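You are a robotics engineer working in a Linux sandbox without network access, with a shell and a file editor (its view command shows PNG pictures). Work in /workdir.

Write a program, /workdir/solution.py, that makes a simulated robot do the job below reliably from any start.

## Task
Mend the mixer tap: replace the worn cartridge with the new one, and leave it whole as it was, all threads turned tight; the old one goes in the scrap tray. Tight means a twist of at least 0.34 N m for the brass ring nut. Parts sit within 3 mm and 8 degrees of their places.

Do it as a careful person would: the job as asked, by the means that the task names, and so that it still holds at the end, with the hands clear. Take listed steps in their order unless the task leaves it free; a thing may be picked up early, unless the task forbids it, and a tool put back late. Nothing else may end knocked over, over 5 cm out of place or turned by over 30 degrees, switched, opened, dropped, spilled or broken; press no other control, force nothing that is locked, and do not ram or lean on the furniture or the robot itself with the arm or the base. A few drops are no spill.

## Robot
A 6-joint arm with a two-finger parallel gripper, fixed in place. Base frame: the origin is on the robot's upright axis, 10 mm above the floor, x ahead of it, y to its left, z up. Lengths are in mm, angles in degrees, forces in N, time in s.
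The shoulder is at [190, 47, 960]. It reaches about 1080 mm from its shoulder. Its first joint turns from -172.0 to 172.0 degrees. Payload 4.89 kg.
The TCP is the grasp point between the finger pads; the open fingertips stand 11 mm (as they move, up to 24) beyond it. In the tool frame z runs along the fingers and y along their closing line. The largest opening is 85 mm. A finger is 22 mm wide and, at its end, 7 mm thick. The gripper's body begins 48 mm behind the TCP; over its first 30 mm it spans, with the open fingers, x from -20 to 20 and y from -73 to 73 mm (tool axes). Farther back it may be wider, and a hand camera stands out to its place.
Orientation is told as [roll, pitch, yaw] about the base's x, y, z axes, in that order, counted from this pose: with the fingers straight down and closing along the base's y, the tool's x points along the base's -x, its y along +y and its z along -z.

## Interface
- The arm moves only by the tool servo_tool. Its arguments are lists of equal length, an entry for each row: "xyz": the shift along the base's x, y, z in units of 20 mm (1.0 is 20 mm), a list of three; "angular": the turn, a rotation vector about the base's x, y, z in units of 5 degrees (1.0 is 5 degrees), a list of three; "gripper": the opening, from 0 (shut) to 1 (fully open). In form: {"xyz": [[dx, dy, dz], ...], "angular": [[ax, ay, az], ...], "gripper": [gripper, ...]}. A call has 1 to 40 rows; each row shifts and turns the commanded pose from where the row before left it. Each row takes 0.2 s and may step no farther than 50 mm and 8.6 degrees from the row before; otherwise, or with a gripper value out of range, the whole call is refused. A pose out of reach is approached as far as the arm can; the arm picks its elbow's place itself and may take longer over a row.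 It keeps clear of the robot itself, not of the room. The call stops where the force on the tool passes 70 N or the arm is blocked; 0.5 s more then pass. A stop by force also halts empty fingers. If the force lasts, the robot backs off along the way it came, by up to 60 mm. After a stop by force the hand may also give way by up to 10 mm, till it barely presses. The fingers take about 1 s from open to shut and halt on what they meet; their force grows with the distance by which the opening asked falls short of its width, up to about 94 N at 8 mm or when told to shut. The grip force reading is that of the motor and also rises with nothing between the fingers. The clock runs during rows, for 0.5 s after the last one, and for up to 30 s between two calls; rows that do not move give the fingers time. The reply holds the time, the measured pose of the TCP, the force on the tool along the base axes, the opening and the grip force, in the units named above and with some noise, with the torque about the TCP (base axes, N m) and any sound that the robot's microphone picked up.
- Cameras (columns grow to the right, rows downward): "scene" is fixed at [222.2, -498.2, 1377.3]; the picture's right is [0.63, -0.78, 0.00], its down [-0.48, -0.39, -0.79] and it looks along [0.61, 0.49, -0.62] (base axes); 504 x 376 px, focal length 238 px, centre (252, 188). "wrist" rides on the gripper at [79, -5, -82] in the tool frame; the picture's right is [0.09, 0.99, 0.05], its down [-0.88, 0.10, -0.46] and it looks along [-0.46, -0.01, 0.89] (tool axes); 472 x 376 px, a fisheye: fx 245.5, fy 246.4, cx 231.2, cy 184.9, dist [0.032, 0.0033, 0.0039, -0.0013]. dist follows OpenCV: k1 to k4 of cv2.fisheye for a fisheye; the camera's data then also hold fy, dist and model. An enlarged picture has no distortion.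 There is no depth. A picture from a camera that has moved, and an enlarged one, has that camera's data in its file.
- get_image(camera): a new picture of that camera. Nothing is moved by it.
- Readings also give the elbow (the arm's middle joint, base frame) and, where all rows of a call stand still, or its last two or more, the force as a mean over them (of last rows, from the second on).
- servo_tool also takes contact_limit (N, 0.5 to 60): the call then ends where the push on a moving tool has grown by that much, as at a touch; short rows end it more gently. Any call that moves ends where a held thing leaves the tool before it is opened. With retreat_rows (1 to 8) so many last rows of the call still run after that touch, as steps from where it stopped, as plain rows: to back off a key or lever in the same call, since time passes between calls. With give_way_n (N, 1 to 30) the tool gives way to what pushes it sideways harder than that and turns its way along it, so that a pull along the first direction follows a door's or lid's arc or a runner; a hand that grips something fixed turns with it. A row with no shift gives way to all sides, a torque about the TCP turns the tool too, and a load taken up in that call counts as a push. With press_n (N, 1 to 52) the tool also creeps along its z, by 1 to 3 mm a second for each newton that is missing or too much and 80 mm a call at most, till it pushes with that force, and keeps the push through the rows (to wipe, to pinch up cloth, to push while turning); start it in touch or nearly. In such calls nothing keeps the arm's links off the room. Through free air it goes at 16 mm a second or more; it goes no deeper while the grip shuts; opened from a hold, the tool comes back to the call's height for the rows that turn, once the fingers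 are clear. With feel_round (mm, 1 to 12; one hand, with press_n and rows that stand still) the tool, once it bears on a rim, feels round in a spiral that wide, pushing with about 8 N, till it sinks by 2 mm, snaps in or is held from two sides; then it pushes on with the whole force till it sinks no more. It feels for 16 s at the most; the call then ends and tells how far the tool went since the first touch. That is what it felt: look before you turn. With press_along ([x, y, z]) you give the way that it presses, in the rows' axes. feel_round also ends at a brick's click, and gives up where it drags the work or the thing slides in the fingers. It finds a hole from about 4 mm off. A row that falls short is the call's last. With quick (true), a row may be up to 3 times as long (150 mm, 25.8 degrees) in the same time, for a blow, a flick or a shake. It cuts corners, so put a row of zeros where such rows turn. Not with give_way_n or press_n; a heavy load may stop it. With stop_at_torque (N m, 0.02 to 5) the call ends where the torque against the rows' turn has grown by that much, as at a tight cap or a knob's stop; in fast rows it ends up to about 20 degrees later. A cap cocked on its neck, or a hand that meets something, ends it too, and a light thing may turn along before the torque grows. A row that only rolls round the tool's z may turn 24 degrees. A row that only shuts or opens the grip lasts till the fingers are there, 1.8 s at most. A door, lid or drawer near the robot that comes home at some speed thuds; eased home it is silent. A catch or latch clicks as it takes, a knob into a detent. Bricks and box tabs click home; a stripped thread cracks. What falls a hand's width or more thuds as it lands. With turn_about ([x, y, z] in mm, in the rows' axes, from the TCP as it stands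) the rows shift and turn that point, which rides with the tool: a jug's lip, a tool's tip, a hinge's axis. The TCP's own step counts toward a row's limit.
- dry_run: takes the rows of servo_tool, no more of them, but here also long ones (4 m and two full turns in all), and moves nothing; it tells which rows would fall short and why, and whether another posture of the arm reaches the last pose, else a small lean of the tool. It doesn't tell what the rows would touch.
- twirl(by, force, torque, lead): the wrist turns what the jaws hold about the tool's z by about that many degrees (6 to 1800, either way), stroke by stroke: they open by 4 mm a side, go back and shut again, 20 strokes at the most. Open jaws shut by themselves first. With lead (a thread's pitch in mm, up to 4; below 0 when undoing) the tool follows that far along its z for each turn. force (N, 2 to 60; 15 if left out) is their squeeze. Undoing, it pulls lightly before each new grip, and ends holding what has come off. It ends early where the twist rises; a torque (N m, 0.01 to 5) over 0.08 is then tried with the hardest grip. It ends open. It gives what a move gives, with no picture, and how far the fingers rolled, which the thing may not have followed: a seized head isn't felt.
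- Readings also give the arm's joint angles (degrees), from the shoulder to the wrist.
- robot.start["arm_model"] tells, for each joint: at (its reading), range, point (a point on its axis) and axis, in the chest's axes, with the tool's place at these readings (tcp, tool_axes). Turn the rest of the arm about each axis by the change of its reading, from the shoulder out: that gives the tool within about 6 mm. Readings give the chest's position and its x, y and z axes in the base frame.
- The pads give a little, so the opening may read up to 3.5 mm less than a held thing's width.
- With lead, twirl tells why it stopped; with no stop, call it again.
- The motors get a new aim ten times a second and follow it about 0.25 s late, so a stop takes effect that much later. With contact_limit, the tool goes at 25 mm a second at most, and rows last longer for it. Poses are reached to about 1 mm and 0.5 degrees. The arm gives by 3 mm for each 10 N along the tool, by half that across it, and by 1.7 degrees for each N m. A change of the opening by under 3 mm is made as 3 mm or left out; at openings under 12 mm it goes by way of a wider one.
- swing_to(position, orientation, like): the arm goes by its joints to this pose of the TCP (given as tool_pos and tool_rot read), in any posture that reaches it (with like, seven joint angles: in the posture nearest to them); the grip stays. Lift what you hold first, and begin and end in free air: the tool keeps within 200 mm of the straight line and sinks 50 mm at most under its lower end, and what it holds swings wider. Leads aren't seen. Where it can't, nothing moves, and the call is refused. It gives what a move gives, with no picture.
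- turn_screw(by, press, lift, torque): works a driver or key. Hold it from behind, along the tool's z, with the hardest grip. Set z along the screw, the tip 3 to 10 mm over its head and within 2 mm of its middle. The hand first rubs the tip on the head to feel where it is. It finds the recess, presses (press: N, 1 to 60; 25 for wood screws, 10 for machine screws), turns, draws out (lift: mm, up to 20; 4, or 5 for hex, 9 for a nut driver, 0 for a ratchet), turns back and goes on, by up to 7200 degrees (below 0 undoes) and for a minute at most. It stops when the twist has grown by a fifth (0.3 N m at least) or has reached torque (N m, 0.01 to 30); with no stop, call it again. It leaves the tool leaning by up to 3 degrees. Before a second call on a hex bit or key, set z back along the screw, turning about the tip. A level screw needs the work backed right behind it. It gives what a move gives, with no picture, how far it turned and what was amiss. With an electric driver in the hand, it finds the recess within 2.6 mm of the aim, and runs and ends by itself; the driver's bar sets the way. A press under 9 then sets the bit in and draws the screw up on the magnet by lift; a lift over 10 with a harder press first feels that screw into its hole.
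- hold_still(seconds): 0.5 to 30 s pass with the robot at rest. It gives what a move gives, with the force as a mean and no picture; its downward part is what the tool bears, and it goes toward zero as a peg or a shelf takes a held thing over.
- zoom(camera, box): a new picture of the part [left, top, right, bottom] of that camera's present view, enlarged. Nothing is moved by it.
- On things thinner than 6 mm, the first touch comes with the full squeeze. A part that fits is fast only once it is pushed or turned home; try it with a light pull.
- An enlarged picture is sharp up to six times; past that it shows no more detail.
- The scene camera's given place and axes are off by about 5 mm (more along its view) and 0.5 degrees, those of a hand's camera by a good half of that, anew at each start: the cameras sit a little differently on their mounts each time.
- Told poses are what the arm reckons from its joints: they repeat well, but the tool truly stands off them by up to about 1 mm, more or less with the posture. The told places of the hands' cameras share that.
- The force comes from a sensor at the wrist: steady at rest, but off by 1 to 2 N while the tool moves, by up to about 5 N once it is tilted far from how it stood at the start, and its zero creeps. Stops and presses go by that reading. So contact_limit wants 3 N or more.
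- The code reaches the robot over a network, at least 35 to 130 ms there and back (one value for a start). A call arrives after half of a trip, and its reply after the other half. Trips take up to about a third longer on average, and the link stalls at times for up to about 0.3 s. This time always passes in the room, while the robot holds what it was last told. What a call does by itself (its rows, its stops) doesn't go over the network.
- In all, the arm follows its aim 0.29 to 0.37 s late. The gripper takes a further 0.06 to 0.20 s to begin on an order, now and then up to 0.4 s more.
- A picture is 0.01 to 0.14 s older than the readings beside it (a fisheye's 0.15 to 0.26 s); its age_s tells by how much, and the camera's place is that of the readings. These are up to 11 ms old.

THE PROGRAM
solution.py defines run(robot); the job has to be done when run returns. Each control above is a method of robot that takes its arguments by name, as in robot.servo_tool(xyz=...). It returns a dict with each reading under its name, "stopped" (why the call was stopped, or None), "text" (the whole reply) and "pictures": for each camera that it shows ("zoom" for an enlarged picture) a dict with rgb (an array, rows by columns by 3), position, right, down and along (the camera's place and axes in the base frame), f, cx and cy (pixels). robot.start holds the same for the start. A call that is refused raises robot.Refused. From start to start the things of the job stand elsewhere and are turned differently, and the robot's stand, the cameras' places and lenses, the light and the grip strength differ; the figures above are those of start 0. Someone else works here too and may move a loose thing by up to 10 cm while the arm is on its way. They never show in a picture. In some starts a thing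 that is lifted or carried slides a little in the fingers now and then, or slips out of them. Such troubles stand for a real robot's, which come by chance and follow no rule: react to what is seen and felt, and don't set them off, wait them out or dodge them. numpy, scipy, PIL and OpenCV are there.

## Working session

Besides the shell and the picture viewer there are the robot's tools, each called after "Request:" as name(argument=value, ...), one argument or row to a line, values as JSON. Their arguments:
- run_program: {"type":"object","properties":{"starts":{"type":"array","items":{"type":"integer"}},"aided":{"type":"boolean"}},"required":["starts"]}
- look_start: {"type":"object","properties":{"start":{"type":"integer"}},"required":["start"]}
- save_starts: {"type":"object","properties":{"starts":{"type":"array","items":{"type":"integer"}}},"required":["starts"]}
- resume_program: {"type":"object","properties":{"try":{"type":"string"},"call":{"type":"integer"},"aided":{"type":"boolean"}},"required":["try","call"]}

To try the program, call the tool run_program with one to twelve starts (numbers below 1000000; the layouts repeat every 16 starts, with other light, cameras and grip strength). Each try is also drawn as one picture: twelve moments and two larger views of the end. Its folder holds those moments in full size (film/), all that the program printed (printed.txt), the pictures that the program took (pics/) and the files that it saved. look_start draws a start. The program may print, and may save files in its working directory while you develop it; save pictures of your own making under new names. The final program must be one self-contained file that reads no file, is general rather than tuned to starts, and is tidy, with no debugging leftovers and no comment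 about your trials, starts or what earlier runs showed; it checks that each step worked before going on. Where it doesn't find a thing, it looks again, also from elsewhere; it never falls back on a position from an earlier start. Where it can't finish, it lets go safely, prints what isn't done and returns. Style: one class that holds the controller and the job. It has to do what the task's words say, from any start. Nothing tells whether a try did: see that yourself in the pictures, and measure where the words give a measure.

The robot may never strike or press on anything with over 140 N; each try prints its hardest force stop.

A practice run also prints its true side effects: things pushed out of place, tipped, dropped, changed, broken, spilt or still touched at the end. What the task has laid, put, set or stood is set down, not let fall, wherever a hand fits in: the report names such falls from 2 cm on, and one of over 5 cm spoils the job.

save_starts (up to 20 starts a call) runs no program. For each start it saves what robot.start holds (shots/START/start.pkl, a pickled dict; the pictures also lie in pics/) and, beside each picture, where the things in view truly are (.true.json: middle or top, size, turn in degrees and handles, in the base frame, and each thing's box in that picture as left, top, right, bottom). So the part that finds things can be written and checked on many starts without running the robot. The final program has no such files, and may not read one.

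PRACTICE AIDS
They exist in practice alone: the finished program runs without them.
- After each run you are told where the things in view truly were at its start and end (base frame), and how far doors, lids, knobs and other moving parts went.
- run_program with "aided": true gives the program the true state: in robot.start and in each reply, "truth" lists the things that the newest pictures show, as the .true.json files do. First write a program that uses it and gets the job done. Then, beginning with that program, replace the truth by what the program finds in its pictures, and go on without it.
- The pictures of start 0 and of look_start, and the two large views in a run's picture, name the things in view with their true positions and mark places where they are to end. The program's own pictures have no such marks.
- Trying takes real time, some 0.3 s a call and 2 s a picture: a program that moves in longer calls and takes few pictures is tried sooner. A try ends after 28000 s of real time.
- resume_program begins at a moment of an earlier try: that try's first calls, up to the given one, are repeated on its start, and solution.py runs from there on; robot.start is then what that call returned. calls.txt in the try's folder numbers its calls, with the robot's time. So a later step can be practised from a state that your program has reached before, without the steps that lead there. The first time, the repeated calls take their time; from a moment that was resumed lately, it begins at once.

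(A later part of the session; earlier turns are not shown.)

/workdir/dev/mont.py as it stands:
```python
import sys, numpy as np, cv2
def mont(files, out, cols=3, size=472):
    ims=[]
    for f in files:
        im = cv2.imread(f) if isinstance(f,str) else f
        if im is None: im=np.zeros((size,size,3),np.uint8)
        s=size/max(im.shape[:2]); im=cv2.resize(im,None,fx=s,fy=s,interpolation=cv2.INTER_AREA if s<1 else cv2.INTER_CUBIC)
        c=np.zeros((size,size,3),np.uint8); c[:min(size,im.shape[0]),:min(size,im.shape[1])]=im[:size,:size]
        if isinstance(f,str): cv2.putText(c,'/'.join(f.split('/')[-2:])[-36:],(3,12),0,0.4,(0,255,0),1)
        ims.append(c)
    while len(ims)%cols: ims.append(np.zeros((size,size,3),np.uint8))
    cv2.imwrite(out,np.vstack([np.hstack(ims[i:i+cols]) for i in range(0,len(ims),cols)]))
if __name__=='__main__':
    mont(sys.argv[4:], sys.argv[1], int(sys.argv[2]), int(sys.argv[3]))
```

Request:
run_program(
  starts=[1,2,3,4,6,7,8,9,10,11,12,13],
  aided=true,
)

```text
start 1: the program ran to its end; ended at 30 s after 21 calls; force stops 0; side effects: tp dome is still touched; picture: runs/014_start1/film.png
truly, at the start (base frame, mm): new cartridge middle [888.0, -405.0, 706.0], turned 177.0 degrees; chrome dome middle [868.0, -277.0, 759.0], turned -90.0 degrees; tap lever middle [839.0, -277.0, 797.0], turned -90.0 degrees; scrap top [819.0, -58.0, 676.0], turned -53.0 degrees
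truly, at the end (base frame, mm): new cartridge middle [888.0, -405.0, 706.0], turned 177.0 degrees; brass ring nut middle [868.0, -277.0, 758.0], turned -90.0 degrees; chrome dome middle [868.0, -276.0, 831.0], turned -90.0 degrees; tap lever middle [781.0, -426.0, 688.0], turned -90.0 degrees; worn cartridge middle [868.0, -277.0, 766.0], turned -90.0 degrees; scrap top [819.0, -58.0, 676.0], turned -53.0 degrees; mint foot cream tube middle [688.0, -311.0, 735.0], turned -71.0 degrees; leaflet middle [1099.0, -182.0, 794.0], turned -76.0 degrees; scrap tray middle [819.0, -58.0, 686.0], turned -53.0 degrees
clutter [('new cartridge', 20, -128, [36.0, 31.0, 68.0]), ('mint foot cream tube', -180, -34, [40.0, 28.0, 125.0]), ('scrap tray', -49, 219, [125.0, 98.0, 27.0]), ('leaflet', 231, 95, [374.0, 182.0, 244.0])]
move[ 868.  -277.   840.4] | t 12.3 [868.7, -275.4, 838.9] [0.4, -0.1, 0.0] F [0.2, -0.1, -0.9] T [0.01, 0.02, 0.01] g 40.7 88.6 j6 -27.9  ['heard: pop']
  hand tap lever lifted [-0.3  0.4  3.9] yaw -90 tilt 1 g 40.7 t 12.3
  hand tap lever carried [0.2 0.6 4.2] yaw -90 tilt 0 g 40.7 t 14.5
  hand tap lever lowered [0.2 0.6 4.4] yaw -90 tilt 0 g 40.7 t 16.4
move[ 868.  -277.   840.4] | t 29.8 [868.4, -276.4, 840.5] [0.2, -0.1, 0.0] F [-0.3, -0.1, -0.5] T [0.01, -0.05, -0.01] g 47.5 89.0 j6 -28.0  ['heard: pop']
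  hand chrome dome lifted [0.4 0.4 9.5] yaw -90 tilt 0 g 47.5 t 29.8
GAVE UP reach

start 2: the program ran to its end; ended at 298 s after 174 calls; force stops 0; side effects: none; picture: runs/014_start2/film.png
truly, at the start (base frame, mm): new cartridge middle [848.0, -347.0, 776.0], turned -172.0 degrees; chrome dome middle [728.0, -351.0, 839.0], turned -91.0 degrees; tap lever middle [694.0, -350.0, 883.0], turned -91.0 degrees; scrap top [720.0, -43.0, 741.0], turned -82.0 degrees
truly, at the end (base frame, mm): chrome dome middle [728.0, -351.0, 839.0], turned -91.0 degrees; tap lever middle [694.0, -350.0, 883.0], turned -91.0 degrees; worn cartridge middle [719.0, -42.0, 780.0], turned -91.0 degrees; scrap top [720.0, -43.0, 741.0], turned -82.0 degrees; tropical insect spray can middle [761.0, -551.0, 814.0], turned 119.0 degrees; scrap tray middle [720.0, -43.0, 751.0], turned -82.0 degrees
ge lifted [ 0.7  0.7 25.8] yaw -90 tilt 0 g 26.5 t 111.8
  hand worn cartridge carried [ 0.7  1.5 25.8] yaw -90 tilt 1 g 26.5 t 114.9
  hand worn cartridge lowered [ 1.1  1.1 25.5] yaw -90 tilt 0 g 26.5 t 116.7
tray [720.0, -43.0, 741.0]
  hand new cartridge gripped [ 0.2  1.  26.2] yaw -90 tilt 1 g 26.5 t 129.9
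  hand new cartridge lifted [ 1.   0.8 27. ] yaw -90 tilt 1 g 26.5 t 131.9
  hand new cartridge carried [-0.6  0.6 27. ] yaw -90 tilt 1 g 26.5 t 135.1
  hand new cartridge in [-1.4  0.8 26.5] yaw -90 tilt 1 g 26.5 t 144.5
[-4.27, 1.84, 16.02] 0.8986486486486456
  hand brass ring nut gripped [0.3 0.5 9.2] yaw 179 tilt 0 g 51.2 t 155.7
  hand brass ring nut lifted [0.4 0.7 9.2] yaw 179 tilt 0 g 51.2 t 157.8
  hand brass ring nut carried [0.9 0.6 9.9] yaw 178 tilt 0 g 51.2 t 160.6
  hand brass ring nut on [0.5 0.8 9.7] yaw 179 tilt 0 g 51.2 t 169.0
[-1.67, 0.39, 7.32] 4.510810810810881
roll -299.8 | t 221.0 [727.8, -352.0, 846.7] [-0.1, 0.2, -53.7] F [1.4, -2.9, 0.7] T [0.19, -0.27, -0.23] g 51.2 21.9 j6 15.7 STOP stopped in row 22: the torque grew by the amount asked; the commanded pose is now the measured one 
twirl{'by': 40, 'force': 40, 'torque': 0.7, 'lead': 1.5} | t 237.2 [727.5, -351.1, 846.4] [-0.1, 0.3, -67.6] F [-0.8, -0.5, 0.1] T [0.09, -0.12, -0.01] g 75.6 0.1 j6 29.6 STOP the twist at the wrist rose to the torque asked for ['mean force: [-0.59, -0.44, 0.05]', 'fingers rolled: 7.0', 'strokes: 2', 'stopped: the twist at the wrist rose to the torque asked for']
nut [823.0, 851.0]
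  hand chrome dome gripped [0.3 0.2 6.5] yaw -90 tilt 0 g 56.5 t 246.4
  hand chrome dome lifted [0.4 0.5 6.6] yaw -90 tilt 0 g 56.5 t 248.5
  hand chrome dome carried [0.3 1.  6.8] yaw -90 tilt 0 g 56.5 t 250.7
move[ 728.3 -352.   840.2] | t 262.8 [728.2, -351.7, 845.5] [0.0, -0.1, -1.0] F [-2.1, 0.5, 10.7] T [0.29, 0.07, 0.01] g 56.5 67.5 j6 -37.0  ['mean force: [-1.86, 0.41, 9.77]', 'heard: snap']
  hand tap lever gripped [0.2 0.4 5.1] yaw -90 tilt 0 g 48.7 t 272.8
  hand tap lever lifted [0.1 0.4 4.8] yaw -90 tilt 0 g 48.7 t 275.0
  hand tap lever carried [0.  0.4 5.2] yaw -90 tilt 0 g 48.7 t 277.0
move[ 728.  -351.4  869.6] | t 292.0 [728.3, -351.7, 888.3] [-0.3, -0.5, -0.9] F [-3.3, 3.5, 33.7] T [0.37, 0.17, 0.01] g 48.7 67.9 j6 -37.0  ['mean force: [-3.05, 3.02, 34.73]', 'heard: snap']
   TRUTH chrome dome [728.0, -351.0, 839.0] [57.0, 57.0, 43.0] -91.0 0 [818.0, 860.0]
   TRUTH tap lever [694.0, -350.0, 883.0] [49.0, 118.0, 36.0] -91.0 0 [865.0, 901.0]
DONE

start 3: the program ran to its end; ended at 28 s after 21 calls; force stops 0; side effects: tp dome is still touched; picture: runs/014_start3/film.png
truly, at the start (base frame, mm): new cartridge middle [28.0, -814.0, 872.0], turned 175.0 degrees; chrome dome middle [195.0, -736.0, 934.0], turned -140.0 degrees; tap lever middle [173.0, -710.0, 978.0], turned -140.0 degrees; scrap top [405.0, -557.0, 836.0], turned -180.0 degrees
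truly, at the end (base frame, mm): new cartridge middle [28.0, -814.0, 872.0], turned 175.0 degrees; brass ring nut middle [195.0, -736.0, 932.0], turned -140.0 degrees; chrome dome middle [196.0, -735.0, 1022.0], turned -141.0 degrees; tap lever middle [236.0, -566.0, 850.0], turned -140.0 degrees; worn cartridge middle [195.0, -736.0, 942.0], turned -140.0 degrees; scrap top [405.0, -557.0, 836.0], turned -180.0 degrees; leaflet middle [336.0, -908.0, 978.0], turned -140.0 degrees; scrap tray middle [405.0, -557.0, 847.0], turned -180.0 degrees
clutter [('new cartridge', -47, -178, [42.0, 37.0, 79.0]), ('leaflet', 222, -2, [452.0, 214.0, 292.0])]
move[ 195.  -736.  1029.2] | t 9.7 [196.0, -735.5, 1028.7] [0.6, 0.1, -49.9] F [-0.6, 0.6, 0.0] T [-0.08, -0.09, -0.01] g 48.8 29.5 j6 -40.1  ['heard: pop']
  hand tap lever lifted [-0.7  0.9  3.7] yaw -90 tilt 1 g 48.8 t 9.7
  hand tap lever carried [-0.7  0.7  4. ] yaw -90 tilt 0 g 48.8 t 11.7
  hand tap lever lowered [-0.3  0.4  4.4] yaw -90 tilt 0 g 48.8 t 13.7
move[ 195.  -736.   941.6] | t 25.0 [194.7, -736.1, 941.7] [-0.3, -0.1, -49.9] F [-3.5, -2.4, 0.1] T [0.14, -0.14, 0.0] g 56.4 29.2 j6 -40.0  ['mean force: [-2.51, -1.34, 0.05]', 'heard: pop']
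  hand chrome dome lifted [0.3 0.7 7.8] yaw -91 tilt 1 g 56.4 t 27.9
GAVE UP reach

start 4: the program ran to its end; ended at 335 s after 193 calls; force stops 0; side effects: none; picture: runs/014_start4/film.png
truly, at the start (base frame, mm): new cartridge middle [708.0, 91.0, 692.0], turned -11.0 degrees; chrome dome middle [667.0, 307.0, 751.0], turned -47.0 degrees; tap lever middle [644.0, 286.0, 793.0], turned -47.0 degrees; scrap top [482.0, 443.0, 658.0], turned -35.0 degrees
truly, at the end (base frame, mm): chrome dome middle [667.0, 307.0, 751.0], turned -41.0 degrees; tap lever middle [644.0, 286.0, 793.0], turned -47.0 degrees; worn cartridge middle [482.0, 443.0, 696.0], turned -47.0 degrees; scrap top [482.0, 443.0, 658.0], turned -35.0 degrees; scrap tray middle [482.0, 443.0, 667.0], turned -35.0 degrees; leaflet middle [909.0, 390.0, 776.0], turned -38.0 degrees
 [-0.3  0.4 25.6] yaw -89 tilt 0 g 24.4 t 137.2
  hand worn cartridge carried [-0.  -0.3 25.6] yaw -89 tilt 1 g 24.4 t 139.8
  hand worn cartridge lowered [ 0.1  0.  25.5] yaw -90 tilt 1 g 24.4 t 141.4
tray [482.0, 443.0, 658.0]
  hand new cartridge gripped [ 0.9  0.3 27.4] yaw -90 tilt 0 g 24.4 t 154.1
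  hand new cartridge lifted [ 0.3  0.2 27.6] yaw -90 tilt 1 g 24.4 t 156.1
  hand new cartridge carried [ 0.1  0.2 27.4] yaw -90 tilt 0 g 24.4 t 158.5
  hand new cartridge in [ 0.7  0.3 26.9] yaw -90 tilt 0 g 24.4 t 167.2
[-6.95, 1.77, 22.35] 1.1229729729728888
  hand brass ring nut gripped [-0.2  0.  11.2] yaw -151 tilt 0 g 46.3 t 178.2
  hand brass ring nut lifted [ 0.3 -1.1 29.7] yaw -149 tilt 4 g 46.8 t 180.2
  hand brass ring nut carried [-0.4 -0.5 29.2] yaw -149 tilt 4 g 46.8 t 183.1
  hand brass ring nut on [ 1.7 -0.4 16.7] yaw -147 tilt 0 g 46.3 t 190.8
[-4.8, 2.64, 24.97] 11.916216216216299
roll -299.9 | t 264.7 [667.3, 307.2, 759.7] [0.0, -0.1, -77.1] F [-0.3, 0.1, 0.4] T [-0.07, -0.05, -0.25] g 46.3 18.6 j6 92.6 STOP stopped in row 32: the torque grew by the amount asked; the commanded pose is now the measured one 
twirl{'by': 40, 'force': 40, 'torque': 0.7, 'lead': 1.5} | t 280.0 [667.3, 307.5, 759.8] [0.0, -0.1, -88.1] F [0.1, 0.4, 0.4] T [-0.1, 0.0, 0.0] g 68.0 0.1 j6 103.6 STOP the twist at the wrist rose to the torque asked for ['mean force: [-0.1, 0.33, 0.35]', 'fingers rolled: 7.0', 'strokes: 2', 'stopped: the twist at the wrist rose to the torque asked for']
nut [736.0, 763.0]
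  hand chrome dome gripped [0.2 0.4 8.3] yaw -84 tilt 0 g 51.7 t 289.9
  hand chrome dome lifted [ 0.2 -0.   8.6] yaw -84 tilt 0 g 51.7 t 291.9
  hand chrome dome carried [0.  0.1 9. ] yaw -84 tilt 0 g 51.7 t 294.6
move[667.  307.  756.8] | t 304.3 [667.0, 307.9, 759.8] [0.1, -0.2, 43.0] F [0.6, 2.4, 6.6] T [-0.15, 0.03, 0.0] g 51.7 51.0 j6 -27.5  ['mean force: [0.63, 2.3, 7.05]', 'heard: snap']
  hand tap lever gripped [-0.7  0.7  4.9] yaw -90 tilt 0 g 44.8 t 314.0
  hand tap lever lifted [-1.   0.3  5.3] yaw -90 tilt 1 g 44.8 t 316.0
  hand tap lever carried [-0.8 -0.7  5.6] yaw -91 tilt 0 g 44.8 t 318.1
move[665.9 307.  785.4] | t 329.2 [666.4, 307.1, 797.9] [0.0, -0.2, 43.3] F [-4.1, -0.6, 24.1] T [-0.14, 0.11, 0.04] g 44.8 50.6 j6 -27.9  ['mean force: [-4.39, -0.46, 24.21]', 'heard: snap']
   TRUTH chrome dome [667.0, 307.0, 751.0] [52.0, 52.0, 40.0] -41.0 0 [731.0, 772.0]
   TRUTH tap lever [644.0, 286.0, 793.0] [45.0, 109.0, 34.0] -47.0 0 [776.0, 810.0]
DONE

start 6: the program ran to its end; ended at 28 s after 21 calls; force stops 0; side effects: tp dome is still touched; picture: runs/014_start6/film.png
truly, at the start (base frame, mm): new cartridge middle [835.0, -343.0, 869.0], turned -45.0 degrees; chrome dome middle [824.0, -214.0, 932.0], turned -90.0 degrees; tap lever middle [790.0, -214.0, 973.0], turned -90.0 degrees; scrap top [826.0, -1.0, 834.0], turned -102.0 degrees
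truly, at the end (base frame, mm): new cartridge middle [835.0, -343.0, 869.0], turned -45.0 degrees; brass ring nut middle [824.0, -214.0, 930.0], turned -52.0 degrees; chrome dome middle [824.0, -214.0, 1017.0], turned -90.0 degrees; tap lever middle [712.0, -353.0, 848.0], turned -90.0 degrees; worn cartridge middle [824.0, -214.0, 938.0], turned -90.0 degrees; scrap top [826.0, -1.0, 834.0], turned -102.0 degrees; scrap tray middle [826.0, -1.0, 844.0], turned -102.0 degrees; leaflet middle [1121.0, -154.0, 973.0], turned -81.0 degrees
clutter [('new cartridge', 11, -129, [42.0, 37.0, 78.0])]
move[ 824.  -214.  1023.6] | t 9.7 [823.9, -213.8, 1023.7] [-0.1, -0.1, 0.0] F [-0.1, -0.6, -2.1] T [0.07, -0.07, 0.01] g 48.0 86.8 j6 -25.4  ['heard: pop']
  hand tap lever lifted [-1.1  0.8  4.7] yaw -90 tilt 0 g 48.0 t 9.7
  hand tap lever carried [-1.3  0.2  5.1] yaw -90 tilt 0 g 48.0 t 11.8
  hand tap lever lowered [-0.7  1.1  4.9] yaw -90 tilt 0 g 48.0 t 13.8
  hand chrome dome lifted [ 0.  -0.1  6.6] yaw -90 tilt 0 g 55.6 t 27.7
GAVE UP reach

start 7: the program ran to its end; ended at 296 s after 177 calls; force stops 0; side effects: none; picture: runs/014_start7/film.png
truly, at the start (base frame, mm): new cartridge middle [682.0, -378.0, 722.0], turned 136.0 degrees; chrome dome middle [791.0, -218.0, 779.0], turned -89.0 degrees; tap lever middle [761.0, -219.0, 819.0], turned -89.0 degrees; scrap top [780.0, 8.0, 689.0], turned -112.0 degrees; stain powder tub middle [883.0, 233.0, 747.0], turned 148.0 degrees
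truly, at the end (base frame, mm): chrome dome middle [791.0, -218.0, 779.0], turned -89.0 degrees; tap lever middle [761.0, -218.0, 819.0], turned -89.0 degrees; worn cartridge middle [780.0, 8.0, 726.0], turned -89.0 degrees; scrap top [780.0, 8.0, 689.0], turned -112.0 degrees; leaflet middle [984.0, -286.0, 820.0], turned -99.0 degrees; scrap tray middle [780.0, 8.0, 699.0], turned -112.0 degrees
[-0.3 -0.2 25.6] yaw -90 tilt 0 g 23.2 t 110.3
  hand worn cartridge carried [-0.3  0.7 25.6] yaw -90 tilt 0 g 23.2 t 112.8
  hand worn cartridge lowered [-0.5  0.4 25.4] yaw -90 tilt 0 g 23.2 t 114.5
tray [780.0, 8.0, 689.0]
  hand new cartridge gripped [ 0.9  0.2 26.5] yaw 89 tilt 0 g 23.2 t 127.7
  hand new cartridge lifted [ 0.5 -0.  26. ] yaw 89 tilt 1 g 23.2 t 129.4
  hand new cartridge carried [ 0.3  0.  26.2] yaw 90 tilt 0 g 23.2 t 131.6
  hand new cartridge in [ 0.7  0.1 26.5] yaw 90 tilt 0 g 23.2 t 140.1
[-4.12, 2.48, 18.7] 0.8175675675676075
  hand brass ring nut gripped [-0.9  0.4 11.1] yaw 13 tilt 0 g 44.4 t 151.1
  hand brass ring nut lifted [-0.5  0.3 11.8] yaw 13 tilt 1 g 44.4 t 153.1
  hand brass ring nut carried [-0.2 -0.4 11.7] yaw 13 tilt 1 g 44.4 t 156.0
  hand brass ring nut on [-0.4  0.2 10.9] yaw 13 tilt 0 g 44.4 t 163.4
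[-2.67, 0.6, 9.23] 4.359459459459458
roll -299.9 | t 218.2 [791.3, -218.2, 786.4] [0.0, -0.1, -39.4] F [-0.6, 0.4, 0.7] T [-0.01, -0.2, -0.4] g 44.4 17.4 j6 12.7 STOP stopped in row 23: the torque grew by the amount asked; the commanded pose is now the measured one 
twirl{'by': 40, 'force': 40, 'torque': 0.7, 'lead': 1.5} | t 234.7 [791.1, -218.2, 785.4] [-0.1, -0.2, -56.3] F [-0.1, -0.3, 0.0] T [0.04, -0.01, 0.0] g 65.2 0.0 j6 29.6 STOP the twist at the wrist rose to the torque asked for ['mean force: [-0.28, 0.02, -0.05]', 'fingers rolled: 6.0', 'strokes: 2', 'stopped: the twist at the wrist rose to the torque asked for']
nut [764.0, 790.0]
  hand chrome dome gripped [-0.2  0.5  9.5] yaw -90 tilt 0 g 49.6 t 243.1
  hand chrome dome lifted [-0.5  0.3  9. ] yaw -90 tilt 0 g 49.6 t 245.2
  hand chrome dome carried [-0.5  0.3  9.9] yaw -91 tilt 0 g 49.6 t 247.2
move[ 790.5 -218.3  775.5] | t 261.0 [790.7, -218.2, 788.5] [0.1, 0.1, 1.2] F [-9.0, 3.6, 27.0] T [0.14, 0.17, 0.01] g 49.6 63.4 j6 -28.0  ['mean force: [-8.71, 3.66, 26.64]', 'heard: snap']
  hand tap lever gripped [ 0.1 -0.1  5.9] yaw -90 tilt 0 g 42.8 t 270.8
  hand tap lever lifted [0.8 0.6 6. ] yaw -90 tilt 1 g 42.8 t 272.9
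  hand tap lever carried [0.9 0.1 6.5] yaw -90 tilt 1 g 42.8 t 274.7
move[ 791.9 -218.1  801.9] | t 290.5 [791.7, -217.8, 824.9] [-0.4, -0.1, 1.1] F [-12.6, 5.4, 41.8] T [0.14, 0.23, -0.02] g 42.8 64.4 j6 -27.7  ['mean force: [-11.6, 5.02, 44.28]', 'heard: snap']
   TRUTH chrome dome [791.0, -218.0, 779.0] [50.0, 50.0, 39.0] -89.0 0 [759.0, 798.0]
   TRUTH tap lever [761.0, -218.0, 819.0] [43.0, 104.0, 33.0] -89.0 0 [802.0, 835.0]
DONE

start 8: the program ran to its end; ended at 106 s after 70 calls; force stops 0; side effects: the hand isn't clear of tp worn; picture: runs/014_start8/film.png
truly, at the start (base frame, mm): new cartridge middle [856.0, -470.0, 798.0], turned 158.0 degrees; chrome dome middle [821.0, -303.0, 851.0], turned -93.0 degrees; tap lever middle [792.0, -302.0, 888.0], turned -93.0 degrees; scrap top [741.0, -24.0, 768.0], turned -56.0 degrees; scrap tray middle [741.0, -24.0, 778.0], turned -56.0 degrees
truly, at the end (base frame, mm): new cartridge middle [856.0, -470.0, 798.0], turned 158.0 degrees; brass ring nut middle [821.0, -303.0, 853.0], turned 26.0 degrees; chrome dome middle [786.0, -422.0, 782.0], turned -93.0 degrees; tap lever middle [798.0, -183.0, 779.0], turned -92.0 degrees; worn cartridge middle [821.0, -303.0, 857.0], turned -93.0 degrees; scrap top [741.0, -24.0, 768.0], turned -56.0 degrees; leaflet middle [1111.0, -301.0, 888.0], turned -80.0 degrees; scrap tray middle [741.0, -24.0, 778.0], turned -56.0 degrees
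clutter [('new cartridge', 43, -164, [36.0, 32.0, 68.0]), ('scrap tray', -94, 274, [119.0, 99.0, 29.0])]
move[ 821.  -303.   931.2] | t 9.5 [821.3, -302.8, 930.9] [0.2, 0.1, -3.4] F [-0.5, 0.4, -1.3] T [-0.07, -0.09, -0.01] g 41.6 62.3 j6 -27.7  ['heard: pop']
  hand tap lever lifted [ 2.8 -1.1 33.9] yaw -92 tilt 29 g 41.6 t 9.5
  hand tap lever carried [ 3.2  0.2 34. ] yaw -91 tilt 30 g 41.6 t 11.2
  hand tap lever lowered [ 5.9 -0.2 27.7] yaw -90 tilt 16 g 41.6 t 13.1
move[ 821.  -303.   931.2] | t 25.8 [820.3, -302.7, 931.2] [0.1, 0.3, -3.0] F [-0.2, 0.2, -0.2] T [-0.03, -0.03, -0.01] g 47.9 60.3 j6 -28.1  ['heard: pop']
  hand chrome dome lifted [-0.8 -0.3 10.2] yaw -90 tilt 0 g 47.9 t 25.8
  hand chrome dome carried [-0.1 -0.4 10.2] yaw -90 tilt 0 g 47.9 t 27.8
  hand chrome dome lowered [-0.1 -0.4 10.2] yaw -90 tilt 1 g 47.9 t 29.7
  undo 0 [-0.24, -0.62, -15.4] 0.0 [838.0, 862.0]
  undo 1 [-0.88, -0.53, -16.15] 0.0 [839.0, 863.0]
  undo 2 [-0.6, 0.2, -16.62] 0.1 [840.0, 865.0]
  undo 3 [-0.68, 0.09, -0.2] 5.1 [848.0, 872.0]
move[ 821.  -303.   931.2] | t 103.2 [821.0, -303.1, 909.4] [0.0, -0.2, 119.0] F [-0.2, 0.0, 0.7] T [0.0, -0.01, -0.02] g 38.3 0.1 j6 -150.1 STOP stopped in row 6: the held thing left the tool; the commanded pose is now the measured one 
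   TRUTH new cartridge [856.0, -470.0, 798.0] [36.0, 32.0, 68.0] 158.0 0 [764.0, 831.0]
   TRUTH chrome dome [786.0, -422.0, 782.0] [48.0, 48.0, 36.0] -93.0 0 [764.0, 800.0]
   TRUTH tap lever [798.0, -183.0, 779.0] [41.0, 100.0, 31.0] -92.0 0 [764.0, 794.0]
   TRUTH worn cartridge [821.0, -303.0, 857.0] [36.0, 32.0, 68.0] -93.0 0 [823.0, 891.0]
   TRUTH brass ring nut [821.0, -303.0, 853.0] [43.0, 43.0, 24.0] 26.0 0 [841.0, 866.0]
GAVE UP stopped stopped in row 6: the held thing left the tool; the commanded pose is now the measured one

start 9: the program ran to its end; ended at 17 s after 15 calls; force stops 0; side effects: the hand isn't clear of tp lever; picture: runs/014_start9/film.png
truly, at the start (base frame, mm): new cartridge middle [715.0, -322.0, 676.0], turned -92.0 degrees; chrome dome middle [814.0, -216.0, 731.0], turned -85.0 degrees; tap lever middle [783.0, -219.0, 770.0], turned -85.0 degrees; scrap top [789.0, 45.0, 644.0], turned -99.0 degrees
truly, at the end (base frame, mm): new cartridge middle [715.0, -322.0, 676.0], turned -92.0 degrees; chrome dome middle [814.0, -216.0, 731.0], turned -85.0 degrees; tap lever middle [825.0, -89.0, 654.0], turned 105.0 degrees; worn cartridge middle [814.0, -216.0, 738.0], turned -85.0 degrees; scrap top [789.0, 45.0, 644.0], turned -99.0 degrees; scrap tray middle [789.0, 45.0, 653.0], turned -99.0 degrees; leaflet middle [1081.0, -163.0, 755.0], turned -87.0 degrees; washing powder box middle [987.0, 272.0, 749.0], turned -79.0 degrees
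clutter [('new cartridge', -107, -96, [38.0, 33.0, 71.0]), ('scrap tray', -2, 262, [114.0, 94.0, 26.0]), ('leaflet', 270, 29, [385.0, 182.0, 230.0])]
move[ 814.  -216.   815.6] | t 9.9 [813.4, -216.5, 815.3] [-0.2, -0.2, 5.0] F [0.0, -0.1, -2.3] T [0.0, 0.0, 0.0] g 43.2 83.1 j6 -30.9  ['heard: pop']
  hand tap lever lifted [0.  0.2 4.3] yaw -90 tilt 0 g 43.2 t 9.9
  hand tap lever carried [-0.2  0.3  3.2] yaw -90 tilt 0 g 43.2 t 11.9
move[822.6 -84.8 672.7] | t 13.7 [823.2, -85.4, 682.7] [-0.2, 0.1, 5.0] F [0.0, -0.8, 0.2] T [0.1, 0.0, 0.02] g 10.0 1.2 j6 -21.3 STOP stopped in row 5: the held thing left the tool; the commanded pose is now the measured one 
   TRUTH new cartridge [715.0, -322.0, 676.0] [38.0, 33.0, 71.0] -92.0 0 [640.0, 711.0]
   TRUTH chrome dome [814.0, -216.0, 731.0] [50.0, 50.0, 38.0] -85.0 0 [712.0, 750.0]
   TRUTH tap lever [825.0, -89.0, 654.0] [43.0, 104.0, 32.0] 105.0 177 [635.0, 672.0]
   TRUTH worn cartridge [814.0, -216.0, 738.0] [38.0, 33.0, 71.0] -85.0 0 [703.0, 774.0]
GAVE UP stopped stopped in row 5: the held thing left the tool; the commanded pose is now the measured one

start 10: the program ran to its end; ended at 294 s after 184 calls; force stops 0; side effects: none; picture: runs/014_start10/film.png
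truly, at the start (base frame, mm): new cartridge middle [848.0, -200.0, 693.0], turned -166.0 degrees; chrome dome middle [793.0, -101.0, 747.0], turned -87.0 degrees; tap lever middle [762.0, -103.0, 786.0], turned -87.0 degrees; scrap top [630.0, 16.0, 662.0], turned -87.0 degrees; scrap tray middle [630.0, 16.0, 672.0], turned -87.0 degrees
truly, at the end (base frame, mm): chrome dome middle [793.0, -101.0, 747.0], turned -86.0 degrees; tap lever middle [762.0, -103.0, 786.0], turned -87.0 degrees; worn cartridge middle [630.0, 16.0, 697.0], turned -87.0 degrees; scrap top [630.0, 16.0, 662.0], turned -87.0 degrees; scrap tray middle [630.0, 16.0, 672.0], turned -87.0 degrees; mint foot cream tube middle [848.0, 51.0, 719.0], turned 159.0 degrees; leaflet middle [1036.0, -124.0, 777.0], turned -101.0 degrees
-0.1 24.9] yaw -90 tilt 0 g 24.3 t 120.8
  hand worn cartridge carried [ 0.   0.1 25.7] yaw -90 tilt 0 g 24.3 t 122.9
  hand worn cartridge lowered [ 0.2 -0.5 24.8] yaw -90 tilt 1 g 24.3 t 124.5
tray [630.0, 16.0, 662.0]
  hand new cartridge gripped [-0.7  0.4 25.7] yaw -90 tilt 0 g 24.3 t 136.4
  hand new cartridge lifted [-0.8  0.1 25.2] yaw -89 tilt 0 g 24.3 t 138.0
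  hand new cartridge carried [-0.5  0.6 25.2] yaw -89 tilt 0 g 24.3 t 140.8
  hand new cartridge in [-0.4 -0.3 25.9] yaw -89 tilt 0 g 24.3 t 149.1
[-3.01, 1.03, 15.57] 0.3121621621621671
  hand brass ring nut gripped [-0.2  0.3 10.9] yaw -98 tilt 0 g 46.4 t 159.2
  hand brass ring nut lifted [ 0.3 -0.  11.5] yaw -98 tilt 1 g 46.4 t 160.9
  hand brass ring nut carried [-0.2  0.5 11.5] yaw -98 tilt 0 g 46.4 t 163.5
  hand brass ring nut on [ 0.4 -0.3 11.1] yaw -99 tilt 0 g 46.4 t 170.7
[-1.48, 0.82, 5.8] 3.8027027027027316
roll -299.8 | t 221.1 [794.7, -101.5, 757.3] [0.2, -0.4, 1.5] F [2.1, 0.5, 0.3] T [0.05, -0.12, -0.44] g 46.0 18.1 j6 -19.9 STOP stopped in row 19: the torque grew by the amount asked; the commanded pose is now the measured one 
twirl{'by': 40, 'force': 40, 'torque': 0.7, 'lead': 1.5} | t 237.1 [793.4, -101.5, 756.5] [0.0, -0.4, -12.5] F [0.1, 0.4, 0.3] T [-0.07, 0.03, 0.0] g 68.4 0.0 j6 -5.8 STOP the twist at the wrist rose to the torque asked for ['mean force: [0.25, 0.36, 0.02]', 'fingers rolled: 9.0', 'strokes: 2', 'stopped: the twist at the wrist rose to the torque asked for']
nut [733.0, 758.0]
  hand chrome dome gripped [0.2 0.3 8.8] yaw -89 tilt 0 g 52.1 t 245.1
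  hand chrome dome lifted [ 0.  -0.4  9.1] yaw -89 tilt 0 g 52.1 t 246.9
  hand chrome dome carried [-0.2  0.3  8.7] yaw -90 tilt 0 g 52.1 t 249.5
move[ 792.8 -101.3  747.3] | t 261.4 [793.6, -101.5, 756.4] [0.0, -0.3, 3.0] F [-1.9, 1.0, 16.0] T [-0.05, 0.03, 0.0] g 52.1 47.5 j6 -21.3  ['mean force: [-1.75, 0.96, 15.54]', 'heard: snap']
  hand tap lever gripped [0.1 0.1 6. ] yaw -90 tilt 0 g 44.8 t 271.5
  hand tap lever lifted [-0.2 -0.1  5.9] yaw -90 tilt 0 g 44.8 t 273.3
  hand tap lever carried [ 0.1 -0.3  6.2] yaw -90 tilt 1 g 44.8 t 275.1
move[ 793.1 -100.7  771.4] | t 288.8 [793.9, -101.5, 791.6] [-0.3, -0.3, 2.9] F [-10.5, 0.1, 41.0] T [0.29, 0.3, -0.04] g 44.8 48.5 j6 -21.1  ['mean force: [-10.76, 1.67, 41.69]', 'heard: snap']
   TRUTH chrome dome [793.0, -101.0, 747.0] [52.0, 52.0, 37.0] -86.0 0 [729.0, 766.0]
   TRUTH tap lever [762.0, -103.0, 786.0] [45.0, 109.0, 32.0] -87.0 0 [770.0, 801.0]
DONE

start 11: the program ran to its end; ended at 124 s after 79 calls; force stops 1, the hardest at 70 N; side effects: tp nut is still touched; picture: runs/014_start11/film.png
truly, at the start (base frame, mm): new cartridge middle [785.0, -380.0, 819.0], turned 99.0 degrees; chrome dome middle [821.0, -234.0, 879.0], turned -93.0 degrees; tap lever middle [788.0, -232.0, 922.0], turned -93.0 degrees; scrap top [716.0, 47.0, 784.0], turned -48.0 degrees; scrap tray middle [716.0, 47.0, 794.0], turned -48.0 degrees
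truly, at the end (base frame, mm): new cartridge middle [785.0, -380.0, 819.0], turned 99.0 degrees; brass ring nut middle [735.0, -369.0, 816.0], turned -151.0 degrees; chrome dome middle [711.0, -428.0, 801.0], turned -87.0 degrees; tap lever middle [816.0, -93.0, 797.0], turned -93.0 degrees; worn cartridge middle [821.0, -234.0, 887.0], turned -93.0 degrees; scrap top [716.0, 47.0, 784.0], turned -48.0 degrees; tropical insect spray can middle [920.0, -532.0, 859.0], turned 56.0 degrees; scrap tray middle [716.0, 47.0, 794.0], turned -48.0 degrees; leaflet middle [1152.0, -237.0, 912.0], turned -83.0 degrees
clutter [('new cartridge', -28, -147, [41.0, 36.0, 77.0]), ('scrap tray', -119, 275, [133.0, 119.0, 28.0])]
move[ 821.  -234.   971.2] | t 10.3 [821.2, -233.9, 971.3] [0.0, -0.1, -2.8] F [0.2, -0.4, -1.4] T [0.05, 0.03, -0.02] g 47.5 51.3 j6 -24.0  ['heard: pop']
  hand tap lever lifted [-1.2  0.2  4.3] yaw -90 tilt 0 g 47.5 t 10.3
  hand tap lever carried [-1.   0.7  4.2] yaw -91 tilt 0 g 47.5 t 12.4
  hand tap lever lowered [-0.9  0.7  4. ] yaw -90 tilt 0 g 47.5 t 14.5
move[ 821.  -234.   886.9] | t 26.5 [821.1, -234.2, 887.4] [0.2, 0.0, -3.3] F [-0.3, 0.1, 0.8] T [-0.01, -0.02, 0.01] g 54.7 50.0 j6 -23.5  ['mean force: [-0.26, -0.09, 0.37]', 'heard: pop']
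  hand chrome dome lifted [-1.2 -0.1  8.5] yaw -89 tilt 0 g 54.7 t 29.4
  hand chrome dome carried [-0.2  0.6  8.3] yaw -84 tilt 1 g 54.7 t 31.8
  hand chrome dome lowered [-1.2  1.2  8.2] yaw -84 tilt 0 g 54.7 t 33.8
  undo 0 [0.64, -0.41, -14.38] 0.0 [865.0, 893.0]
  undo 1 [0.38, -0.73, -15.13] 0.0 [866.0, 894.0]
  undo 2 [0.06, -0.85, -14.83] 0.0 [867.0, 895.0]
  undo 3 [-0.1, 0.06, -15.01] 0.1 [869.0, 897.0]
  undo 4 [0.4, 0.09, -1.25] 4.9 [874.0, 902.0]
  hand brass ring nut lifted [-0.1 -0.4 13.2] yaw -153 tilt 1 g 49.0 t 118.1
  hand brass ring nut carried [-0.  -0.2 12.3] yaw -152 tilt 0 g 49.0 t 122.1
move[ 733.8 -369.6  816.2] | t 124.3 [734.3, -369.6, 829.6] [0.0, 0.0, -3.1] F [0.4, -0.2, -0.6] T [0.03, 0.05, 0.02] g 49.0 20.7 j6 -35.7 STOP stopped in row 6: the force on the tool passed its limit at 70 N (the readings are from after the stop); the c ['stops so far: 1, the hardest at 70 N']
GAVE UP force stop

start 12: the program ran to its end; ended at 88 s after 58 calls; force stops 0; side effects: tp nut is still touched; picture: runs/014_start12/film.png
truly, at the start (base frame, mm): new cartridge middle [816.0, -418.0, 843.0], turned 163.0 degrees; chrome dome middle [788.0, -321.0, 903.0], turned -86.0 degrees; tap lever middle [755.0, -324.0, 945.0], turned -86.0 degrees; scrap top [766.0, -77.0, 809.0], turned -109.0 degrees; scrap tray middle [766.0, -77.0, 820.0], turned -109.0 degrees
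truly, at the end (base frame, mm): new cartridge middle [816.0, -418.0, 843.0], turned 163.0 degrees; brass ring nut middle [789.0, -322.0, 986.0], turned 16.0 degrees; chrome dome middle [846.0, -198.0, 832.0], turned 143.0 degrees; tap lever middle [645.0, -192.0, 822.0], turned -85.0 degrees; worn cartridge middle [788.0, -321.0, 911.0], turned -85.0 degrees; scrap top [766.0, -77.0, 809.0], turned -109.0 degrees; leaflet middle [1037.0, -249.0, 953.0], turned -93.0 degrees; sage refill soap bottle middle [697.0, -557.0, 916.0], turned 140.0 degrees; scrap tray middle [766.0, -77.0, 820.0], turned -109.0 degrees
clutter [('new cartridge', 21, -98, [41.0, 36.0, 77.0]), ('scrap tray', -4, 244, [131.0, 125.0, 31.0]), ('sage refill soap bottle', -107, -229, [72.0, 95.0, 223.0]), ('leaflet', 253, 54, [439.0, 198.0, 297.0])]
move[ 788.  -321.   995.2] | t 9.9 [788.2, -321.4, 995.5] [0.1, 0.1, 4.4] F [0.1, -0.6, -2.1] T [0.09, -0.02, -0.02] g 47.2 92.4 j6 -37.9  ['heard: pop']
  hand tap lever lifted [-0.1 -0.7  5.5] yaw -89 tilt 0 g 47.2 t 9.9
  hand tap lever carried [-0.9 -0.7  4.6] yaw -90 tilt 0 g 47.2 t 12.0
  hand tap lever lowered [-1.1 -0.8  4.7] yaw -90 tilt 0 g 47.2 t 14.2
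move[ 788.  -321.   995.2] | t 28.7 [788.0, -321.3, 995.1] [-0.3, 0.1, 3.8] F [-0.2, -0.4, -0.4] T [0.05, -0.02, -0.03] g 54.4 91.2 j6 -37.2  ['heard: pop']
  hand chrome dome lifted [ 0.  -0.7  8.1] yaw -90 tilt 1 g 54.4 t 28.7
  hand chrome dome carried [0.5 0.5 7.6] yaw -90 tilt 0 g 54.4 t 30.6
  hand chrome dome lowered [-0.3 -0.4  7. ] yaw -90 tilt 2 g 54.4 t 32.7
  undo 0 [3.71, 0.61, -9.96] 0.0 [890.0, 917.0]
  undo 1 [3.4, 1.42, -11.69] 0.0 [891.0, 919.0]
  undo 2 [-0.11, 0.23, -0.77] 5.0 [898.0, 926.0]
  hand brass ring nut lifted [ 0.7 -0.3  8.9] yaw -100 tilt 1 g 48.4 t 87.9
GAVE UP reach

start 13: the program ran to its end; ended at 155 s after 104 calls; force stops 0; side effects: tp nut on the floor; picture: runs/014_start13/film.png
truly, at the start (base frame, mm): new cartridge middle [453.0, -510.0, 764.0], turned -58.0 degrees; chrome dome middle [689.0, -446.0, 820.0], turned -174.0 degrees; tap lever middle [686.0, -415.0, 860.0], turned -174.0 degrees; scrap top [854.0, -346.0, 732.0], turned -150.0 degrees; stain powder tub middle [375.0, -312.0, 791.0], turned 53.0 degrees
truly, at the end (base frame, mm): new cartridge middle [453.0, -510.0, 764.0], turned -58.0 degrees; chrome dome middle [490.0, -466.0, 747.0], turned -173.0 degrees; tap lever middle [556.0, -429.0, 744.0], turned -174.0 degrees; worn cartridge middle [689.0, -446.0, 827.0], turned -174.0 degrees; scrap top [854.0, -346.0, 732.0], turned -150.0 degrees; scrap tray middle [854.0, -346.0, 742.0], turned -150.0 degrees; leaflet middle [626.0, -678.0, 854.0], turned 174.0 degrees; stain powder tub middle [375.0, -312.0, 791.0], turned 53.0 degrees
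.0 degrees)']
  hand worn cartridge lifted [30.3 -3.1 75.3] yaw 56 tilt 0 g 0.0 t 118.0
move[ 854. -346.  906.] | t 119.0 [669.7, -422.9, 902.2] [1.9, 0.1, 130.8] F [-0.2, -0.8, -1.1] T [0.11, -0.03, -0.02] g 0.0 28.7 j6 -175.3  ['out of reach, approached as far as the arm can: row 1 (row 1: joint 6 at its end (1 is at the shoulder); short by 9.0 mm and 8.0 degrees)']
  hand worn cartridge carried [30.  -2.  75.2] yaw 55 tilt 0 g 0.0 t 119.0
move[ 854. -346.  806.] | t 120.1 [670.4, -422.0, 901.1] [1.9, 0.1, 130.8] F [0.0, -0.6, -0.9] T [0.1, -0.01, -0.02] g 0.0 27.6 j6 -175.2  ['out of reach, approached as far as the arm can: row 1 (row 1: joint 6 at its end (1 is at the shoulder); short by 10.0 mm and 8.0 degrees)']
  hand worn cartridge lowered [30.2 -0.9 74.2] yaw 55 tilt 0 g 0.0 t 120.1
move[ 854. -346.  906.] | t 148.1 [824.0, -292.1, 843.4] [18.3, 0.5, 150.4] F [1.3, -1.4, -0.7] T [0.17, 0.18, -0.05] g 17.9 0.0 j6 -175.2  ['out of reach, approached as far as the arm can: row 1 (row 1: joint 6 at its end (1 is at the shoulder); short by 5.0 mm and 8.0 degrees)']
tray [854.0, -346.0, 732.0]
move[ 453. -510.  906.] | t 149.8 [821.4, -293.0, 844.5] [18.6, 0.1, 150.5] F [0.4, -1.1, -0.7] T [0.13, 0.06, -0.03] g 46.0 0.1 j6 -175.3  ['out of reach, approached as far as the arm can: row 1 (row 1: joint 6 at its end (1 is at the shoulder); short by 26.0 mm and 4.0 degrees)']
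move[ 453. -510.  790.] | t 150.8 [818.7, -293.4, 843.9] [18.6, 0.1, 150.5] F [0.3, -0.7, -0.7] T [0.07, 0.05, -0.02] g 46.0 0.0 j6 -175.4  ['out of reach, approached as far as the arm can: row 1 (row 1: joint 6 at its end (1 is at the shoulder); short by 26.0 mm and 4.0 degrees)']
  hand new cartridge gripped [-211.2  324.2  193.1] yaw 152 tilt 0 g 0.0 t 152.5
move[ 453. -510.  906.] | t 153.5 [816.0, -294.4, 844.5] [18.6, 0.1, 150.4] F [-0.2, -1.0, 0.1] T [0.15, -0.04, 0.0] g 0.0 28.1 j6 -175.5  ['out of reach, approached as far as the arm can: row 1 (row 1: joint 6 at its end (1 is at the shoulder); short by 26.0 mm and 4.0 degrees)']
  hand new cartridge lifted [-209.3  322.   192.9] yaw 152 tilt 0 g 0.0 t 153.5
move[ 689. -446.  906.] | t 154.6 [816.2, -294.3, 844.2] [18.6, 0.1, 150.5] F [-0.4, -0.9, 0.2] T [0.14, -0.07, 0.01] g 0.0 28.1 j6 -175.5  ['out of reach, approached as far as the arm can: row 1 (row 1: joint 6 at its end (1 is at the shoulder); short by 13.0 mm and 8.0 degrees)']
  hand new cartridge carried [-210.   322.   192.6] yaw 152 tilt 0 g 0.0 t 154.6
GAVE UP reach
```

```bash
cd /workdir; sed -n 1,22p runs/014_start13/printed.txt | cut -c1-220; echo; head -22 runs/014_start4/printed.txt | grep hand; python3 dev/mont.py pics/m.png 3 520 runs/014_start9/lost.png runs/014_start8/lost.png $(ls runs/014_start12/pics/*wrist.png | tail -6 | head -3) $(ls runs/014_start8/pics/*wrist.png | head -3 | tail -1)
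```

```text
clutter [('new cartridge', 38, -241, [38.0, 34.0, 72.0]), ('stain powder tub', -166, -298, [109.0, 109.0, 125.0]), ('scrap tray', -82, 174, [118.0, 100.0, 28.0]), ('leaflet', 224, -86, [411.0, 175.0, 252.0])]
move[ 689. -446.  906.] | t 10.7 [689.7, -445.5, 905.9] [0.0, 0.0, -84.4] F [0.2, -0.8, -2.1] T [0.09, 0.01, -0.02] g 43.9 34.2 j6 39.1  ['heard: pop']
  hand tap lever lifted [ 0.7 -0.4  3.9] yaw -90 tilt 0 g 43.9 t 10.7
  hand tap lever carried [ 0.8 -0.3  4.1] yaw -90 tilt 0 g 43.9 t 12.5
  hand tap lever lowered [ 0.3 -0.9  4.2] yaw -90 tilt 0 g 43.9 t 14.4
move[ 689. -446.  906.] | t 28.2 [688.7, -445.3, 905.9] [0.0, -0.1, -83.9] F [0.3, -0.8, -0.9] T [0.12, 0.06, -0.03] g 50.7 33.9 j6 38.6  ['heard: pop']
  hand chrome dome lifted [0.3 0.3 8.9] yaw -89 tilt 0 g 50.7 t 28.2
  hand chrome dome carried [0.5 0.3 8.6] yaw -89 tilt 0 g 50.7 t 30.5
  hand chrome dome lowered [ 0.8 -0.3  8.7] yaw -89 tilt 0 g 50.7 t 32.3
  undo 0 [0.9, -1.84, -18.18] 0.0 [807.0, 833.0]
  undo 1 [0.8, -1.7, -17.67] 0.0 [808.0, 834.0]
  undo 2 [1.26, -1.08, -18.15] 0.1 [809.0, 835.0]
  undo 3 [1.03, -0.04, -1.56] 5.5 [817.0, 843.0]
  hand brass ring nut lifted [-0.2  0.2 11.5] yaw -159 tilt 1 g 46.0 t 103.9
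move[ 519.4 -363.3  906. ] | t 105.6 [664.9, -433.1, 906.7] [0.5, 0.2, 129.5] F [0.1, -0.7, -1.9] T [0.1, 0.0, 0.01] g 46.0 20.4 j6 -175.3  ['out of reach, approached as far as the arm can: row 4 (row 4: joint 6 at its e
  hand brass ring nut carried [-0.1 -0.2 11.7] yaw -158 tilt 1 g 46.0 t 105.6
move[ 519.4 -363.3  764. ] | t 106.6 [665.6, -432.2, 906.2] [0.5, 0.2, 129.4] F [0.4, -1.1, -2.3] T [0.15, 0.04, 0.01] g 46.0 20.0 j6 -175.2  ['out of reach, approached as far as the arm can: row 1 (row 1: joint 6 at its
  hand brass ring nut lowered [ 0.8  0.1 11.2] yaw -158 tilt 1 g 46.0 t 106.6
move[ 519.4 -363.3  742. ] | t 110.4 [666.0, -425.8, 902.6] [1.1, 0.5, 130.4] F [0.4, -0.5, -1.2] T [0.06, 0.05, 0.0] g 46.0 21.2 j6 -175.6  ['out of reach, approached as far as the arm can: row 2 (row 2: joint 6 at its 
move[ 519.4 -363.3  742. ] | t 111.7 [666.0, -425.9, 902.3] [1.1, 0.5, 130.4] F [0.0, -0.2, -0.4] T [0.01, 0.0, -0.01] g 64.5 0.2 j6 -175.6  ['mean force: [0.07, -0.28, -0.62]', 'heard: thud, thud']
move[ 519.4 -363.3  906. ] | t 112.8 [665.9, -424.7, 902.3] [1.6, 0.2, 130.4] F [0.3, -1.0, -1.0] T [0.12, 0.05, 0.0] g 64.5 0.0 j6 -175.4  ['out of reach, approached as far as the arm can: row 1 (row 1: joint 6 at its e
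move[ 689. -446.  906.] | t 114.4 [666.8, -424.4, 902.0] [1.6, 0.2, 130.5] F [0.1, -0.8, -0.8] T [0.11, 0.02, -0.01] g 45.2 0.2 j6 -175.3  ['out of reach, approached as far as the arm can: row 1 (row 1: joint 6 at its en

  hand tap lever lifted [ 0.  -0.1  5.5] yaw -90 tilt 0 g 44.8 t 10.6
  hand tap lever carried [-0.5  0.1  5.3] yaw -90 tilt 0 g 44.8 t 12.4
  hand tap lever lowered [-0.3  0.4  5.3] yaw -90 tilt 0 g 44.8 t 14.4
  hand chrome dome lifted [-0.3  0.5  7.8] yaw -84 tilt 1 g 51.7 t 28.2
  hand chrome dome carried [-0.1  0.6  8. ] yaw -84 tilt 0 g 51.7 t 30.8
  hand chrome dome lowered [-0.4 -0.1  8. ] yaw -84 tilt 0 g 51.7 t 32.7
  hand brass ring nut lifted [ 0.9  0.4 10.8] yaw -150 tilt 2 g 46.3 t 117.5
  hand brass ring nut carried [ 0.9  0.3 10.6] yaw -150 tilt 1 g 46.3 t 121.5
  hand brass ring nut lowered [ 1.1  0.4 10. ] yaw -150 tilt 1 g 46.3 t 123.5
  hand worn cartridge lifted [-0.3  0.4 25.6] yaw -89 tilt 0 g 24.4 t 137.2
  hand worn cartridge carried [-0.  -0.3 25.6] yaw -89 tilt 1 g 24.4 t 139.8
  hand worn cartridge lowered [ 0.1  0.  25.5] yaw -90 tilt 1 g 24.4 t 141.4
```

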